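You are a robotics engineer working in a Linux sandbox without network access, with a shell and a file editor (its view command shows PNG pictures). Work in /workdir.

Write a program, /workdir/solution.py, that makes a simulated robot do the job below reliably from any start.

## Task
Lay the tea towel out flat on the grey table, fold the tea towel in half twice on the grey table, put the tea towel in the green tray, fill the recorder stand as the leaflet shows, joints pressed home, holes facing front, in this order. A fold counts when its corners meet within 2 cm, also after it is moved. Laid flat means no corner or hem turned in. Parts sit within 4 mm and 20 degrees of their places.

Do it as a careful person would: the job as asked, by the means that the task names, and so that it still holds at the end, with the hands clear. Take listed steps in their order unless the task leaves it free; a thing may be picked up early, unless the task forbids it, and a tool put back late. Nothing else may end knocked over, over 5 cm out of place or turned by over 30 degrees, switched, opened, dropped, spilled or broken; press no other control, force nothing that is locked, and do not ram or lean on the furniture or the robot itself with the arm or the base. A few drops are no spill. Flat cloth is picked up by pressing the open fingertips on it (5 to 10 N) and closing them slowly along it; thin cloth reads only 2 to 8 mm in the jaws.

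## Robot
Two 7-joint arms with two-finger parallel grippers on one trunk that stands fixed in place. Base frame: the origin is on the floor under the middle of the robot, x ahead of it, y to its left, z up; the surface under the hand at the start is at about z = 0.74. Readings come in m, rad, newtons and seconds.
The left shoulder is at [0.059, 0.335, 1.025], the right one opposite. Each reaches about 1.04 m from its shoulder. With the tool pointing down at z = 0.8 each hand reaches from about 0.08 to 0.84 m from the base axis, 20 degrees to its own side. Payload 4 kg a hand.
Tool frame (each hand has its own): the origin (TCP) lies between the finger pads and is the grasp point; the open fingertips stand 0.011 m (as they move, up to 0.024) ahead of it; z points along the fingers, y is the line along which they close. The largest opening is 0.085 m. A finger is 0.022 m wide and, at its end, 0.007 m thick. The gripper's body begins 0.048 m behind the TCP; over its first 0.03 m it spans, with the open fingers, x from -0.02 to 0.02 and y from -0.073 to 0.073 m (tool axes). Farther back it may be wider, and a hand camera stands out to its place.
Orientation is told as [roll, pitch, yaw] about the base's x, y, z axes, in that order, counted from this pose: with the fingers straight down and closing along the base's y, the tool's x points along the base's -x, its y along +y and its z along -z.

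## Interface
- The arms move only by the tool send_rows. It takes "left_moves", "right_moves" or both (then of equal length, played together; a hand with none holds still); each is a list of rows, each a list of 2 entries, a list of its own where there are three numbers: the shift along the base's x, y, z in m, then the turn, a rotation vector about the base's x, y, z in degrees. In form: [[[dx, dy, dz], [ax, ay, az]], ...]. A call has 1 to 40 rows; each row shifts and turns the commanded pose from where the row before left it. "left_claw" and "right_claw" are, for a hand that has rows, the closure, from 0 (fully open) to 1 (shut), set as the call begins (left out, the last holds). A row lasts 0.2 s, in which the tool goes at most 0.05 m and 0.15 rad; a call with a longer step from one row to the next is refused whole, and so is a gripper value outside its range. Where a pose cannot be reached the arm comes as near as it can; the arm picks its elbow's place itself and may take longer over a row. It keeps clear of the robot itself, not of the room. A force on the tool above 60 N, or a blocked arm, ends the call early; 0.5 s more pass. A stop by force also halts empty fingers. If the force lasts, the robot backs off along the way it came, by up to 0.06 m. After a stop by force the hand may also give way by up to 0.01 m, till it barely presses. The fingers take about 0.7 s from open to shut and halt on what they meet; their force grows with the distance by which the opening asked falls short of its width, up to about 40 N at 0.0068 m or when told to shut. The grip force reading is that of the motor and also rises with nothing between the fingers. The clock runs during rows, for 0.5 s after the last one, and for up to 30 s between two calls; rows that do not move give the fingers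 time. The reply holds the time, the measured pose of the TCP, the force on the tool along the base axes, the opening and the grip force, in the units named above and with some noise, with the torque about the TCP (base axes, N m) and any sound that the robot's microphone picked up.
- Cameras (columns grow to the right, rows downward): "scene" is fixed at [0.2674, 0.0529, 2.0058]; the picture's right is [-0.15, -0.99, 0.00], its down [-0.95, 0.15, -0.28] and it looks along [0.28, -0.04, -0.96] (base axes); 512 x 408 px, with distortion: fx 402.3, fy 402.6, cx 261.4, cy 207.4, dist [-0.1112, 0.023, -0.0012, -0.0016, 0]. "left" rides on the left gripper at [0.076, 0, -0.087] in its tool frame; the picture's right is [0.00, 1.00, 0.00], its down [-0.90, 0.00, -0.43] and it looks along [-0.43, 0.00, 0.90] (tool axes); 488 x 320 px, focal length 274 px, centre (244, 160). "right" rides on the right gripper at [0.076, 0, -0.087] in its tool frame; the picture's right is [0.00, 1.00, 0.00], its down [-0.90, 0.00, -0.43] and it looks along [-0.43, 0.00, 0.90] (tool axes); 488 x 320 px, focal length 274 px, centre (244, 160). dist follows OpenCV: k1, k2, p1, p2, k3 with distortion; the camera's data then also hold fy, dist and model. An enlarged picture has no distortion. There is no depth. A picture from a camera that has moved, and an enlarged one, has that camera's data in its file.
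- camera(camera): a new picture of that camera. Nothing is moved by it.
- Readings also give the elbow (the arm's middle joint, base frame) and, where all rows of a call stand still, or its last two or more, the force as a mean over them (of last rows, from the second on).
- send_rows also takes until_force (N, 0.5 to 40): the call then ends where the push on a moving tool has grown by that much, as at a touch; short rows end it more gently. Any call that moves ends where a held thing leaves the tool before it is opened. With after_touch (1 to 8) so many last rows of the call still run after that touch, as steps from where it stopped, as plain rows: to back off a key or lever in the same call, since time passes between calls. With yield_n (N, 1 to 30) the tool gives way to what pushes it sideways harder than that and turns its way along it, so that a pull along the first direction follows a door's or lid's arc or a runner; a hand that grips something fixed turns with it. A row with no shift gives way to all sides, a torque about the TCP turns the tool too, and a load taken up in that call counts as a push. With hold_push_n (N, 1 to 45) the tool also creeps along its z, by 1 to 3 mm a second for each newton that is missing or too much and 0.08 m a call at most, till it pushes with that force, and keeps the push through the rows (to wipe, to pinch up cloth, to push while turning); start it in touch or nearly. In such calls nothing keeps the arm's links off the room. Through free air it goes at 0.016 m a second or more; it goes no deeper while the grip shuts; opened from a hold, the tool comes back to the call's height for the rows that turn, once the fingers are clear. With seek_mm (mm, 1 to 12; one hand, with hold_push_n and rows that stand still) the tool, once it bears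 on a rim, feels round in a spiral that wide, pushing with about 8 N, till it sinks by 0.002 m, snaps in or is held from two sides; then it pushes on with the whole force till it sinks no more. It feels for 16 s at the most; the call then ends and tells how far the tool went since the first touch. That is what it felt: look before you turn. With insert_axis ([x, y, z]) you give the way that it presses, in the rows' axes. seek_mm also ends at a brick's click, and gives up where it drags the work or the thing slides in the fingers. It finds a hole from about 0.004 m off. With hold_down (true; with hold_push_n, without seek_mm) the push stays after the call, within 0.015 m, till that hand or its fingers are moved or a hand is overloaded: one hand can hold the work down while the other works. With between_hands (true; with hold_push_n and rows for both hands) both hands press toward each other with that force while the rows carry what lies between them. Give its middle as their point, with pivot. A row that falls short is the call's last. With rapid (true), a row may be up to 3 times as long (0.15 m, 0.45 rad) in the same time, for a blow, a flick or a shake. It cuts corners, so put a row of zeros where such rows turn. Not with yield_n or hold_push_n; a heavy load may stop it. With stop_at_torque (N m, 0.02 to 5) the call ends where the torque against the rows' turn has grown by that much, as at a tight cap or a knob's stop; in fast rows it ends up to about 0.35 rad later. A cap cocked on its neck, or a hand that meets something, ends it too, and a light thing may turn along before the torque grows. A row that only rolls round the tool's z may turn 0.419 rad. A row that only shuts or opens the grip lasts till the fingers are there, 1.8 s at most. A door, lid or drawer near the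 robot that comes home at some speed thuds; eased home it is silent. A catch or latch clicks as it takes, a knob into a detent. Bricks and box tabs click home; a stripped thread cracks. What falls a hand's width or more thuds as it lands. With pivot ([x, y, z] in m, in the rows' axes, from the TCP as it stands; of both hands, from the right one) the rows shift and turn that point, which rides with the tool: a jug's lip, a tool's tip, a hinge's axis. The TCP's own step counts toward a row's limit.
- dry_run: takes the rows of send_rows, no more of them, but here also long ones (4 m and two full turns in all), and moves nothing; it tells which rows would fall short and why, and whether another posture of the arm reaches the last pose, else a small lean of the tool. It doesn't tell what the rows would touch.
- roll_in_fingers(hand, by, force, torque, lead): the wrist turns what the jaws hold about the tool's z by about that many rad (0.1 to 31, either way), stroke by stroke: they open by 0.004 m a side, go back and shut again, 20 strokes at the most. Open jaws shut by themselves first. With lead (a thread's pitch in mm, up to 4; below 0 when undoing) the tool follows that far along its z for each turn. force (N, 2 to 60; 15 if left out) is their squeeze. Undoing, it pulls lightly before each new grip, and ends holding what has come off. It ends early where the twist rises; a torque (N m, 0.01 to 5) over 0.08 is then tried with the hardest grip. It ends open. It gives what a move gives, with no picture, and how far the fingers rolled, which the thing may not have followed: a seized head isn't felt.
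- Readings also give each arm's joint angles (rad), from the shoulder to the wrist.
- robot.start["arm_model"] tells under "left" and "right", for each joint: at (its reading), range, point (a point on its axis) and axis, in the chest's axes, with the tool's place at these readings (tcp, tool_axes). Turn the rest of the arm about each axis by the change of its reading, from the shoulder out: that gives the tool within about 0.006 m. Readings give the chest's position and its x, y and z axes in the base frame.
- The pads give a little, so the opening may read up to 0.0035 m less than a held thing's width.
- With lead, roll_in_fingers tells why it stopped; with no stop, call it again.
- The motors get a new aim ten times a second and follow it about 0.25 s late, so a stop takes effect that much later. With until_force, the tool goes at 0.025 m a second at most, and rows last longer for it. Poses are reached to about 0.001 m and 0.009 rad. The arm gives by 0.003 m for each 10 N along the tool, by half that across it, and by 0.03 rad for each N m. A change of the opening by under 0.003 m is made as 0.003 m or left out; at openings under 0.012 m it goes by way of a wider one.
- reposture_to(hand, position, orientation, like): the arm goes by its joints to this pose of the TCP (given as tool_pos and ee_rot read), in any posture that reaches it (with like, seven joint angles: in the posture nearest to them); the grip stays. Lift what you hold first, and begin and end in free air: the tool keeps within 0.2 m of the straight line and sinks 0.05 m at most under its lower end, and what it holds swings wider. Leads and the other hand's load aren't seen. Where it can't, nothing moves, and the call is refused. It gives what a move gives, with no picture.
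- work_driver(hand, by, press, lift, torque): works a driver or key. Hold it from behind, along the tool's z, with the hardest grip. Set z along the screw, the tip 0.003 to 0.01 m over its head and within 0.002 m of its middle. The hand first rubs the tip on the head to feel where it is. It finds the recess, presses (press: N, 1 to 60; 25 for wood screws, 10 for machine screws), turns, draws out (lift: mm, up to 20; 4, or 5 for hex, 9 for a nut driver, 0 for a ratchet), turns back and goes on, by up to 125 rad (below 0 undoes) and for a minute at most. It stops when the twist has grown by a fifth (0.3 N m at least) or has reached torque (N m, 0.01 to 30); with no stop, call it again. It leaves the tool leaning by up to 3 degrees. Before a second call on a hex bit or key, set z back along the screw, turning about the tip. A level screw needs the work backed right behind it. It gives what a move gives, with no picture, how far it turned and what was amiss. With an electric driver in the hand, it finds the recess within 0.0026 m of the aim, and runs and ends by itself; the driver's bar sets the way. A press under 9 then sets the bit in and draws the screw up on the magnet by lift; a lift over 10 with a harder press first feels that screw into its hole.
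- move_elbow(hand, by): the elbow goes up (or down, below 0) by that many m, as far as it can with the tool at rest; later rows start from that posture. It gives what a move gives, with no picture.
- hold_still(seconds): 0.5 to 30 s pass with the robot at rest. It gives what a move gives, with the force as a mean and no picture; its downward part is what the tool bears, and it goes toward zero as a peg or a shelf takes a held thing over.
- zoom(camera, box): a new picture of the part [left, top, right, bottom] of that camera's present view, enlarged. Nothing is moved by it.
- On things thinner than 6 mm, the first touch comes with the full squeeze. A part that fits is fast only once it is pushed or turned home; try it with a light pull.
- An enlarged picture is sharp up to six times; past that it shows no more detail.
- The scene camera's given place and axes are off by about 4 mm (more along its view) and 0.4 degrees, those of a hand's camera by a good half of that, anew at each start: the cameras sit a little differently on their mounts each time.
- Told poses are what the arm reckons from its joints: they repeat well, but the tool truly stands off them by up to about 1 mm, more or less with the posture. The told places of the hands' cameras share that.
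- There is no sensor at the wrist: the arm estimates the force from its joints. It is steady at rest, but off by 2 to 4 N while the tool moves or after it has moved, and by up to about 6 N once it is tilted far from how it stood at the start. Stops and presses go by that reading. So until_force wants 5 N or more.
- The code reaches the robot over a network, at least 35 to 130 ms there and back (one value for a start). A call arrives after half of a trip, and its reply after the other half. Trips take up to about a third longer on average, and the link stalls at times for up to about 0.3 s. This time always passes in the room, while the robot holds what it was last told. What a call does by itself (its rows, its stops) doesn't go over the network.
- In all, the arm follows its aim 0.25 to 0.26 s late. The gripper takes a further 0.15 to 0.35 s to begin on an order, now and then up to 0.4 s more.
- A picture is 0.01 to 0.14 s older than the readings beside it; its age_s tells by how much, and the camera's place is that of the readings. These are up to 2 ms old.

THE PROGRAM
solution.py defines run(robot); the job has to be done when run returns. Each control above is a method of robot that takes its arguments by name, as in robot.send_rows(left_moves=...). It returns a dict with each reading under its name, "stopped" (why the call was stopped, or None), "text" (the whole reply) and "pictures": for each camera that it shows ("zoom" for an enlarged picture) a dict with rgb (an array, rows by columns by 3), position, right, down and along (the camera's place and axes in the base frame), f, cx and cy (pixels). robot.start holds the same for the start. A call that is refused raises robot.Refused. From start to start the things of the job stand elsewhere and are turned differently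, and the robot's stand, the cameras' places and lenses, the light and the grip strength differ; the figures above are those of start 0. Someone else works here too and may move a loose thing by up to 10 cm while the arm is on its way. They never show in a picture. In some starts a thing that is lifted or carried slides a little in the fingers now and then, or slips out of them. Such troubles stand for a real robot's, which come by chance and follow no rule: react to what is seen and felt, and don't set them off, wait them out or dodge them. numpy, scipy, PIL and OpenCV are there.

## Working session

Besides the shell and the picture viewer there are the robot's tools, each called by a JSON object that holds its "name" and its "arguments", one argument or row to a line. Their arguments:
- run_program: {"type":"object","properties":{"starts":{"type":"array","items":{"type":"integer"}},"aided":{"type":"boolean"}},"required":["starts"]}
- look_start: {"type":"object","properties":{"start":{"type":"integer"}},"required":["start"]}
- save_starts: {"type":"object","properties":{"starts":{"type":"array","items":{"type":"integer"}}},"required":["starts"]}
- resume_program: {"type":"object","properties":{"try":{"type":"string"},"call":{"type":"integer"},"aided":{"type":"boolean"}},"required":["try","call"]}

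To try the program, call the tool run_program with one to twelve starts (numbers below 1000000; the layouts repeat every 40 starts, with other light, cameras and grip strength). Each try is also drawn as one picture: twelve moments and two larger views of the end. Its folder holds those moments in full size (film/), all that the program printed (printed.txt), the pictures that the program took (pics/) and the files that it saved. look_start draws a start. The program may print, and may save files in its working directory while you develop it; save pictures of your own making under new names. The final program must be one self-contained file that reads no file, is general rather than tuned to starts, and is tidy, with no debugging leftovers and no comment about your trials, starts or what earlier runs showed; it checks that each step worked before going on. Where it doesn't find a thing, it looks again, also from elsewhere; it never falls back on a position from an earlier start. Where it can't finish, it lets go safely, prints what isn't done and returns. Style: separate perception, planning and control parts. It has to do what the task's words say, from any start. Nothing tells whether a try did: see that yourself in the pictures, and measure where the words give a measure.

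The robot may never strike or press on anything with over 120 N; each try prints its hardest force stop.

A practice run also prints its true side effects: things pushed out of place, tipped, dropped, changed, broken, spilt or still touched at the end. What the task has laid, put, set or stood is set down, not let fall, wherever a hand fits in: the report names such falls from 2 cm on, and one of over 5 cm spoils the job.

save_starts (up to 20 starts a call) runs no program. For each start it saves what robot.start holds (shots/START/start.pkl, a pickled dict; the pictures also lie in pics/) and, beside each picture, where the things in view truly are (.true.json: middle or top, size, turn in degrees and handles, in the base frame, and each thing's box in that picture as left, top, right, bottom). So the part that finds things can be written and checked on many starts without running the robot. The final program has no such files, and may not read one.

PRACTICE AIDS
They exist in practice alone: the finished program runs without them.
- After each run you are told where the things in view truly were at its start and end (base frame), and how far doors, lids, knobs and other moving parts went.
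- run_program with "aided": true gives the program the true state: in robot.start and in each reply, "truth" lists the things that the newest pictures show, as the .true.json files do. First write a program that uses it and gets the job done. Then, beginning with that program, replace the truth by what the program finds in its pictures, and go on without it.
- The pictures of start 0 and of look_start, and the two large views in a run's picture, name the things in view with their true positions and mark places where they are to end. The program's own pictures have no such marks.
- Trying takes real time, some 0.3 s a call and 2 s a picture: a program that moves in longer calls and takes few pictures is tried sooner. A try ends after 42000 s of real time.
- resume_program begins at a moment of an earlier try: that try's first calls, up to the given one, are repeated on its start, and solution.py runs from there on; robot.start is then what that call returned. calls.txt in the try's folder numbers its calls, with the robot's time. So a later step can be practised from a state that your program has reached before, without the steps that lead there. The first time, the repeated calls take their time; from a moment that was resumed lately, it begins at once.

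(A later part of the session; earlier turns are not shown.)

```bash
cd /workdir && ls && wc -l src/*.py
```

```text
__pycache__
dev
pics
runs
shots
solution.py
src
start0
view
    89 src/00_head.py
   132 src/10_picture.py
   176 src/20_scene.py
   182 src/30_towel.py
   254 src/40_parts.py
   258 src/50_reach.py
    52 src/55_scene.py
   398 src/60_cloth.py
   149 src/65_grasps.py
   130 src/70_arms.py
    62 src/75_survey.py
   434 src/80_towel.py
   301 src/90_recorder.py
    25 src/99_run.py
  2642 total
```

```bash
cd /workdir && cat src/80_towel.py
```

```text
STANDBY = Pose([0.42, -0.37, 1.1], 180)
STROKE, LIGHT_PRESS, PRESS, FIRM_PRESS, HARD_PRESS = 4, 6, 8, 11, 16
LAYER = 0.00095
EVENLY = dict.fromkeys(HANDS, np.zeros(2))


class TowelJob(Worker):
    """Lays the towel out, folds it twice and puts it in the tray."""

    def __init__(self, arms, scene):
        super().__init__(arms, scene)
        self.lane = towel_lane(scene)
        self.lane_y = scene.table.local(self.lane.origin)[1]
        self.ledge = None
        self.place = self.lane.world([0.27, -0.08])

    def run(self):
        """Returns what is left undone."""
        home, undone = self.scene.tray, []
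        try:
            self.fold_into_tray()
        except Trouble as trouble:
            undone.append(f'the towel does not lie folded in the tray ({trouble})')
        try:
            self.let_go()
            self.slide_tray(home)
        except Trouble as trouble:
            undone.append(f'the tray is not back in its place ({trouble})')
        return undone

    def fold_into_tray(self, tries=4):
        """Goes through all steps, and begins anew where one of them fails."""
        tries = 1  # DBG
        for attempt in range(1, tries + 1):
            try:
                self.let_go()
                self.slide_tray(tray_berth(self.scene.table))
                if attempt > 1:
                    self.shake_out()
                self.fold_once(self.square_up(self.spread()))
                return self.stow(self.fold_again())
            except Trouble as trouble:
                log('TROUBLE', trouble)  # DBG
                if attempt == tries:
                    raise

    def withdraw_right(self):
        left, right = (self.arms.pose(hand) for hand in HANDS)
        if left.p[1] - right.p[1] < ELBOW_ROOM:
            self.travel('left', beside(left, right))
        if not self.arms.arrived({'right': STANDBY}):
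            self.travel('right', STANDBY)

    def see(self, size=0.6, distance=0.52):
        """Looks at the towel from above, and again where it is if the picture does not show all of it."""
        self.withdraw_right()
        elsewhere, in_part = [self.scene.table.world([-0.05, y]) for y in (0.05, 0.3, -0.15)], False
        for _ in range(6):
            target = at_height(self.place - 0.1 * size * self.lane.axes[0], CLOTH_Z)
            above = self.look('left', target, 180, 0, distance, size)
            towel = above and Towel([above], Frame(self.place, self.lane.angle))
            if towel and towel.area > 0.01:
                self.place = towel.centre
                if in_part or above.shows(above.pixels(at_height(self.place + 1.04 * (towel.outline - self.place), CLOTH_Z))).all():
                    self.tell(towel)  # DBG
                    return towel
                in_part = True
            elif elsewhere:
                self.place = elsewhere.pop(0)
            size, distance = 0.6, 0.54
        raise Trouble('the towel was not found')

    def tell(self, towel):  # DBG
        s, T = towel.sheet(), self.arms.truth.get('tea towel'); log('SEE area', towel.area, 'sides', s.sides, 'fault', s.fault, 'skew', abs(s.skew))  # DBG
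        if T: C = np.array(T['own_corners']); log('TRUE open', T['lies_open'], 'top', T['top_z'], '03 12 01 23 02 13', [int(1000 * length(C[i] - C[j])) for i, j in ((0, 3), (1, 2), (0, 1), (2, 3), (0, 2), (1, 3))])  # DBG
  # DBG
    def see_from_aside(self, towel):
        pose, target, turn = self.arms.pose('left'), at_height(towel.centre, CLOTH_Z), turned([1, 0, 0], -16)
        aside = Pose.of(target + turn @ (pose.p - target), turn @ pose.axes)
        if in_reach('left', aside):
            self.arms.go({'left': aside})
            towel.aside = self.arms.close_up('left', target, 0.5)

    def slide_tray(self, goal):
        """Slides the tray by its rim, first across the table and then along it, or back the same way."""
        self.withdraw_right()
        table = self.scene.table
        for _ in range(4):
            tray = self.see_tray()
            if length(tray.origin - goal.origin) < 0.015 and abs(tray.angle - goal.angle) < 6:
                return
            inner, outer = sorted((table.local(frame.origin) for frame in (tray, goal)), key=lambda place: place[1])
            poses = tray_slide([tray, Frame(table.world([inner[0], outer[1]]), table.angle), goal])
            self.travel('left', poses[0].backed(0.05), but='tray', opening=0.03)
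            if not self.arms.move({'left': poses[0]}, until_force=10):
                self.arms.stay(['left'], opening=0)
                if self.arms.gap('left') > 0.0008:
                    self.arms.move(*({'left': pose} for pose in poses[1:]), step=0.02)
                    self.scene.tray = goal
                self.arms.stay(['left'], opening=0.02)
            self.lift_off(['left'])
        raise Trouble('the tray did not slide')

    def see_tray(self):
        for place, distance in ((self.scene.tray.origin, 0.48), (self.scene.table.world([-0.08, 0.38]), 0.58)):
            picture = self.look('left', at_height(place, TABLE_Z), 180, 0, distance)
            tray = picture and find_tray([picture], self.scene.table)
            log('tray', tray, self.arms.truth.get('green tray', {}).get('centre'))  # DBG
            if tray:
                self.scene.tray = tray
                return tray
        raise Trouble('the tray was not found')

    def lift_off(self, hands, by=0.06):
        self.arms.move({hand: self.arms.pose(hand).backed(by) for hand in hands}, step=0.02)

    def press(self, poses, opening, force):
        """Brings the fingertips down on the cloth and presses."""
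        poses = {hand: pose.backed(finger_reach(opening) - finger_reach(0)) for hand, pose in poses.items()}
        above = {hand: pose.backed(0.08) for hand, pose in poses.items()}
        left, right = above.get('left', REST['left']), above.get('right', STANDBY)
        self.travel('left', beside(left, right), opening=opening)
        if 'right' in poses:
            self.travel('right', right, hand_balls(opening), opening=opening)
        self.arms.move(above, poses, step=0.025)
        if not self.arms.arrived(poses, 0.03):
            raise Trouble('a hand did not get down to the towel')
        self.arms.stay(poses, 3, hold_push_n=force)

    def work_jaws(self, toward, start, end, force):
        """Closes or opens pressing jaws slowly. The finger on the side that `toward` points to, if any, stays in its place."""
        openings = np.linspace(start, end, int(abs(end - start) / 0.012) + 2)
        for before, opening in zip(openings, openings[1:]):
            rows = {hand: [[[*(way * (before - opening) / 4), 0], [0, 0, 0]]] * 2 for hand, way in toward.items()}
            self.arms.send(rows, opening=opening, hold_push_n=force)

    def drag(self, legs, opening=DRAG_OPENING, force=LIGHT_PRESS):
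        """Presses the fingertips on the cloth, slides them through the legs and lifts them off; a hand that stays presses harder."""
        if legs is None:
            raise Trouble('the towel cannot be slid from where it lies')
        self.press(legs[0], opening, force)
        for hand in legs[0].keys() - legs[1].keys():
            self.arms.stay([hand], 3, hold_push_n=FIRM_PRESS)
        sunk = {hand: self.arms.pose(hand).p - pose.p for hand, pose in legs[0].items()}
        self.arms.move(*({hand: leg[hand].shifted(sunk[hand]) for hand in leg} for leg in legs[1:]), step=0.01, rest=1,
                       hold_push_n=force)
        self.lift_off(legs[0])
        self.place = np.mean([pose.p[:2] for pose in legs[-1].values()], 0)

    def carry(self, legs, step):
        """Takes hanging cloth through the legs; if it slips from one hand, the other still lays it down."""
        try:
            self.arms.go(*legs, step=step)
        except Trouble as trouble:
            log('TROUBLE carrying', trouble)  # DBG
            apart = [sum(length(self.arms.pose(hand).p - pose.p) for hand, pose in leg.items()) for leg in legs]
            self.arms.go(*legs[int(np.argmin(apart)):], step=step)

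    def let_go(self):
        """Lowers whatever hangs from the hands onto the lane, opens them and lifts them off."""
        poses = {hand: self.arms.pose(hand) for hand in HANDS if self.arms.gap(hand) < 0.015}
        if any(self.arms.gap(hand) > 0.0008 and pose.p[2] > TOUCH_Z + 0.06 for hand, pose in poses.items()):
            shift = at_height(self.lane.world([0.25, 0]), TOUCH_Z + 0.03) - np.mean([pose.p for pose in poses.values()], 0)
            self.arms.move({hand: pose.shifted(shift) for hand, pose in poses.items()}, step=0.025)
        self.arms.stay(HANDS, opening=0.04)
        low = [hand for hand in HANDS if self.arms.pose(hand).p[2] < TOUCH_Z + 0.05]
        if low:
            self.lift_off(low)

    def shake_out(self):
        """Lets the towel hang from a single corner, so that its folds fall open, and lays it down."""
        self.lay_out(any_corner(self.see(), self.scene.obstacles('tray')), 1)

    def spread(self):
        """Lays the towel out by a short hem, smooths it and tidies the other hem, until it lies flat; returns it as seen then."""
        facing, last = 1, None
        for _ in range(20):
            towel = self.see()
            if towel.is_flat():
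                return towel.sheet()
            if _ == 10: break  # DBG
            self.see_from_aside(towel)
            hems = short_hems(towel, self.lane)
            if not hems:
                break
            if _ == 0: facing, last = getattr(self, 'begin', (1, None))  # DBG
            for h in hems.values(): log('HEM', h.facing, h.whole or h.surer, round(h.merit, 1), 'x', round(self.lane.local(h.frame.origin)[0], 2), round(wrap(h.frame.angle - self.lane.angle)), [(round(c.inward), round(c.sharp, 1)) for c in map(h.corners.get, HANDS)], 'off', [int(1000 * np.linalg.norm(np.array(self.arms.truth['tea towel']['own_corners'])[:, :2] - c.tip, axis=1).min()) for c in map(h.corners.get, HANDS) if self.arms.truth])  # DBG
            if last == 'laid' and facing in hems:
                last = self.smooth(hems[facing])
            elif last in ('smoothed', 'stroked') and -facing in hems and (step := self.tidy(hems[-facing], last)):
                last = step
            else:
                kept = facing if last in ('shifted', 'straightened', 'pulled') else 1
                facing = max(hems, key=lambda way: hems[way].merit + 1.2 * (way == kept))
                last = self.take_up(towel, hems[facing], last)
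            log('HEM ->', facing, last)  # DBG
        raise Trouble('the towel does not lie flat')

    def take_up(self, towel, hem, last):
        """Lays the towel out by the hem, or first brings that into place; returns the name of the step."""
        lane, facing, obstacles = self.lane, hem.facing, self.scene.obstacles()
        x, askew = lane.local(hem.frame.origin)[0], wrap(hem.frame.angle - lane.angle)
        opened = towel.area > 0.5 * TOWEL_SIZE.prod() and abs(askew) < 30
        ready = last == 'straightened' or (last == 'pulled' and not hem.whole) or (opened and x < hem_line(lane) + 0.06)
        grips = ready and hem.grips(towel, obstacles)
        if grips:
            self.lay_out(grips, facing)
            return 'laid'
        goal = Frame(lane.world([np.clip(x + 0.03 * facing, *((0.28, hem_line(lane)) if facing > 0 else (HEM_MARGIN, 0.1))), 0]), lane.angle)
        legs, turn = hem.straightening(goal, obstacles), np.clip(askew, -20, 35) - askew
        if legs and -50 < askew < 100 and (opened or last == 'shifted' or hem.has_room(goal)):
            self.drag(legs, 0)
            self.place = goal.world([-0.17 * facing, 0])
            return 'straightened' if hem.whole else 'pulled'
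        self.drag(dragging(towel.centre, hem.making_room(goal, towel.centre, turn), turn, obstacles))
        return 'shifted'

    def smooth(self, hem):
        """Draws the towel on by the hem, to its place on the lane; returns the name of the step."""
        goal, obstacles = hem.home(self.lane), self.scene.obstacles()
        legs = hem.whole and hem.straightening(goal, obstacles)
        if legs:
            self.drag(legs, 0)
        else:
            self.drag(dragging(*(frame.world([-0.05 * hem.facing, 0]) for frame in (hem.frame, goal)), 0, obstacles))
        self.place = goal.world([-0.17 * hem.facing, 0])
        return 'smoothed'

    def tidy(self, hem, last):
        """Strokes out the hem's ends if it is short, else draws it straight; returns the name of the step, if there is one."""
        strokes = [hem.stroking(hand, self.scene.obstacles()) for hand in HANDS]
        if last == 'smoothed' and hem.merit > 0.9 and 0.21 < hem.span < 0.275 and all(strokes):
            place = self.place
            for legs in strokes:
                self.drag(legs, 0, STROKE)
            self.place = place
            return 'stroked'
        if hem.whole:
            self.smooth(hem)
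            return 'tidied'
        return None

    def lay_out(self, grips, facing):
        """Pinches the towel's edge, lifts it until it hangs free, lays it along the lane and lets the edge out again."""
        lane, hands = self.lane, list(grips)
        legs = laying(grips, facing, lane)
        self.press({hand: grip.pose for hand, grip in grips.items()}, PINCH_OPENING, PRESS)
        self.work_jaws({hand: heading(grip.inward) for hand, grip in grips.items()}, PINCH_OPENING, 0, PRESS)
        self.lift_off(hands, 0.05)
        self.carry(legs[:3], 0.025)
        self.arms.stay(hands, 3)
        self.spy()  # DBG
        self.carry(legs[3:], 0.025)
        self.arms.stay(hands, 3, hold_push_n=LIGHT_PRESS)
        self.work_jaws({hand: heading(lane.angle + grip.laid_inward) for hand, grip in grips.items()}, 0, PINCH_OPENING, LIGHT_PRESS)
        self.lift_off(hands)
        self.place = lane.world([0.2, 0])

    def square_up(self, sheet):
        """Pulls the weave square, for the corners of a skewed towel cannot meet."""
        for _ in range(3):
            legs = squaring(sheet, self.scene.obstacles())
            if abs(sheet.skew) > 0.006 and legs:
                self.drag(legs, 0, FIRM_PRESS)
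                sheet = self.see().sheet()
        return sheet

    def fold_once(self, sheet):
        """Lifts the towel's middle line so that the halves hang together, and lays it down; the right hand keeps its grip."""
        legs = self.take_crease(sheet)
        self.lift_off(HANDS, 0.02)
        self.carry(legs[1:7], 0.02)
        self.arms.stay(HANDS, 3)
        self.carry(legs[7:], 0.015)
        self.arms.stay(['left'], opening=0.04)
        self.lift_off(['left'])

    def take_crease(self, sheet):
        """Pinches a ridge at both ends of the middle line, again if one is amiss; returns the legs of the fold."""
        for _ in range(3):
            legs = folding(sheet, self.lane, self.scene.obstacles())
            self.press(legs[0], CREASE_OPENING, HARD_PRESS)
            self.work_jaws(EVENLY, CREASE_OPENING, 0.012, HARD_PRESS)
            self.lift_off(HANDS, 0.008)
            self.arms.stay(HANDS, 2, opening=0)
            for hand in HANDS: self.peek(hand)  # DBG
            if all(0.001 < self.arms.gap(hand) < 0.0045 for hand in HANDS):
                return legs
            self.arms.stay(HANDS, 5, opening=0.01, hold_push_n=FIRM_PRESS)
            self.work_jaws(EVENLY, 0.01, CREASE_OPENING + 0.006, FIRM_PRESS)
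            self.lift_off(HANDS)
            sheet = self.see().sheet()
        raise Trouble('the middle of the towel could not be pinched')

    def peek(self, hand, size=.12): self.arms.close_up(hand, self.arms.pose(hand).backed(-.015).p, size)  # DBG
  # DBG
    def lower_crease(self):
        """Brings the right hand down to the table with the crease; returns where the halved towel lies, reckoned from it."""
        right = self.arms.pose('right')
        tip = right.backed(-FINGERTIP).p
        self.arms.move({'right': right.shifted(at_height(0.006 * self.lane.axes[0], TABLE_Z + TOUCHING + 0.003 - tip[2]))}, step=0.01)
        return Frame(Frame(tip[:2], self.lane.angle).world([0.024, -CREASE_INSET['right']] + HALF_SIZE * [-0.5, 0.5]), self.lane.angle)

    def slide_half(self, start, goal):
        """Slides the halved towel with the left hand pressing on it and the right one gripping its crease."""
        legs = turning(start, goal, self.arms.pose('right'), self.scene.obstacles())
        self.arms.move({'left': legs[0]['left'].backed(0.06)}, opening=DRAG_OPENING)
        self.arms.move({'left': legs[0]['left'].backed(finger_reach(DRAG_OPENING) - finger_reach(0))}, step=0.025)
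        self.arms.stay(['left'], 3, hold_push_n=PRESS)
        sunk = self.arms.pose('left').p - legs[0]['left'].p
        self.arms.move(*({**leg, 'left': leg['left'].shifted(sunk)} for leg in legs[1:]), step=0.01, rest=1)
        self.lift_off(['left'])
        if not self.holds('right'):
            raise Trouble('the crease has slipped out of the fingers')

    def slide_quarter(self, start, goal):
        self.drag(dragging(start.origin, goal.origin, goal.angle - start.angle, self.scene.obstacles()))

    def holds(self, hand, layers=1):
        return self.arms.gap(hand) > (layers - 0.4) * LAYER

    def tips(self, frame):
        return {hand: frame.local(self.arms.pose(hand).backed(-finger_reach(0)).p) for hand in HANDS}

    def take_corners(self, slide, place, stack):
        """Takes the corners at the ledge with the left hand, and slides the towel first if need be; returns it as seen then."""
        for attempt in range(5):
            picture = self.look('left', at_height(place.origin, CLOTH_Z), 270, 15, 0.42, stack.size.max() + 0.07)
            towel = picture and Towel([picture], Frame(place.origin, self.lane.angle))
            if not towel or towel.area < 0.6 * stack.size.prod():
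                break
            sheet = towel.sheet().unbent(1.015 * stack.size[1])
            miss = [-stack.overhang, 0] - self.ledge.local(sheet.corners[1])
            log('NOTE ledge', (1000 * self.ledge.local(sheet.corners)).round().astype(int).tolist(), 'CALLS', self.arms.calls); self.tell(towel)  # DBG
            if (np.abs(miss) > [0.005, 0.025]).any():
                place = Frame(sheet.frame.origin + miss @ self.ledge.axes, place.angle)
                slide(Frame(sheet.frame.origin, place.angle), place)
                continue
            self.scoop(sheet, stack.depth)
            if self.holds('left', stack.layers if attempt < 2 else stack.layers / 2):
                return sheet
            self.slip_out({'left': self.arms.pose('left')})
        raise Trouble('the corners of the towel could not be taken')

    def left_side(self, sheet):
        """The frame along the towel's left side where that crosses the table's edge."""
        far, near = self.ledge.local(sheet.corners[:2])
        return Frame(self.ledge.world([0, np.interp(0, *zip(near, far))]), self.ledge.angle + bearing(far - near))

    def scoop(self, sheet, depth):
        edge = Frame(self.left_side(sheet).origin, self.ledge.angle)
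        lifting, shutting = scooping(edge, depth)
        self.arms.go({'left': side_pose('left', edge, (0.1, 0.04, 0.2))}, {'left': lifting[0]}, opening=SCOOP_OPENING)
        self.arms.move(*({'left': pose} for pose in lifting[1:3]), step=0.008); self.peek('left'); lifting = lifting[2:]  # DBG
        self.arms.move(*({'left': pose} for pose in lifting[1:]), step=0.008)
        self.peek('left')  # DBG
        for opening, pose in shutting.items():
            self.arms.move({'left': pose}, step=0.003, opening=opening)
        self.peek('left')  # DBG

    def slip_out(self, poses):
        """Opens hands that lean in from their sides and draws their lower fingers out from under the cloth."""
        parted = {hand: pose.shifted(0.006 * np.sign(pose.axes[2, 1]) * pose.axes[:, 1]) for hand, pose in poses.items()}
        self.arms.move(parted, opening=0.016, rest=2)
        self.arms.move({hand: pose.shifted(at_height(0.025 * SIDE[hand] * self.ledge.axes[1], 0.008))
                        for hand, pose in parted.items()}, step=0.006)
        self.lift_off(poses, 0.08)
        self.arms.move({hand: Pose(self.arms.pose(hand).p, 180 + 90 * SIDE[hand]) for hand in poses})

    def fold_again(self):
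        """Turns one end of the halved towel over onto the other, holding it at both sides; returns the towel as seen then."""
        self.ledge = ledge(self.scene.table, max(self.lane_y + 0.08, 0.22))
        place = Frame(at_ledge(self.ledge, HALF), self.ledge.angle - 90)
        self.slide_half(self.lower_crease(), place)
        sheet = self.take_corners(self.slide_half, place, HALF)
        edge = self.left_side(sheet)
        tips, (far_left, near_left, _, far_right) = self.tips(edge), edge.local(sheet.corners)[:, 0]
        legs = flipping(edge, tips, {'left': far_left - 0.007 - (tips['left'][0] - near_left),
                                     'right': far_right - 0.005 - CREASE_INSET['right']})
        self.arms.move(*legs, step=0.015)
        for hand in HANDS: self.peek(hand, .2)  # DBG
        self.slip_out(legs[-1])
        self.place = edge.world([0.2, -0.1])
        return self.see_folded()

    def see_folded(self):
        """The twice folded towel's outline, which is too large if the corners do not meet."""
        sheet = self.see(0.34, 0.48).sheet()
        if not sheet.measures(QUARTER_SIZE, 0.032, 0.018):
            raise Trouble('the corners do not meet')
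        return sheet

    def stow(self, sheet):
        """Slides the hems out over the table's edge and the tray in behind, lifts the towel by its hems and lays it in."""
        edge = self.ledge = ledge(self.scene.table, self.lane_y + 0.035)
        place = Frame(at_ledge(edge, QUARTER), edge.angle + 90)
        self.slide_quarter(sheet.frame, place)
        self.slide_tray(Frame(place.origin + 0.26 * edge.axes[0], edge.angle))
        sheet = self.take_corners(self.slide_quarter, place, QUARTER)
        self.nip(nipping(edge, sheet.corners[2]))
        legs = stowing(edge, self.tips(edge), edge.local(self.scene.tray.origin) - edge.local(sheet.frame.origin))
        self.carry(legs[:5], 0.015)
        self.arms.stay(HANDS, 2)
        self.spy()  # DBG
        self.carry(legs[5:], 0.015)
        self.arms.move({hand: pose.shifted(-0.008 * SIDE[hand] * pose.axes[:, 1]) for hand, pose in legs[-1].items()},
                       opening=0.025, rest=2)
        self.lift_off(HANDS, 0.08)
        self.place = self.scene.tray.origin
        corners = self.see_folded().corners
        if box_distance(*self.see_tray().local(corners).T, TRAY_SIZE).max() > 0:
            raise Trouble('the towel hangs over the rim')

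    def nip(self, pose):
        """Takes the overhanging end of the second crease with the right hand."""
        self.travel('right', pose.shifted([0, -0.08, 0.06]), hand_balls(NIP_OPENING), opening=NIP_OPENING)
        for deeper in (0, 0.005, 0.01):
            start, opening = pose.shifted(deeper / 2 * self.ledge.axes[0]), NIP_OPENING + deeper
            self.arms.move({'right': start.backed(0.035)}, {'right': start}, step=0.015, opening=opening)
            self.arms.stay(['right'], 3, hold_push_n=PRESS)
            self.work_jaws({'right': self.ledge.axes[0]}, opening, 0, PRESS)
            self.lift_off(['right'], 0.012)
            self.peek('right')  # DBG
            if self.holds('right'):
                return
        raise Trouble('the crease could not be taken')

    def spy(self):  # DBG
        arms = self.arms; r = arms.robot; c = r.camera(camera='scene')['pictures']['scene']; arms.calls += 1  # DBG
        d = np.mean([arms.pose(h).p for h in HANDS if arms.gap(h) < .014 or h == 'left'], 0); d[2] = (d[2] + .74) / 2; h = d[2] - .62; d = d - c['position']  # DBG
        u, v = np.array([c['cx'], c['cy']]) + c['f'] * np.array([d @ c['right'], d @ c['down']]) / (d @ c['along']); h *= c['f'] / (d @ c['along']); H, W = c['rgb'].shape[:2]  # DBG
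        with contextlib.suppress(Exception): arms.keep('scene', r.zoom(camera='scene', box=[int(np.clip(a, 0, m)) for a, m in zip((u - 1.3 * h, v - h, u + 1.3 * h, v + h), (W, H, W, H))]))  # DBG
```

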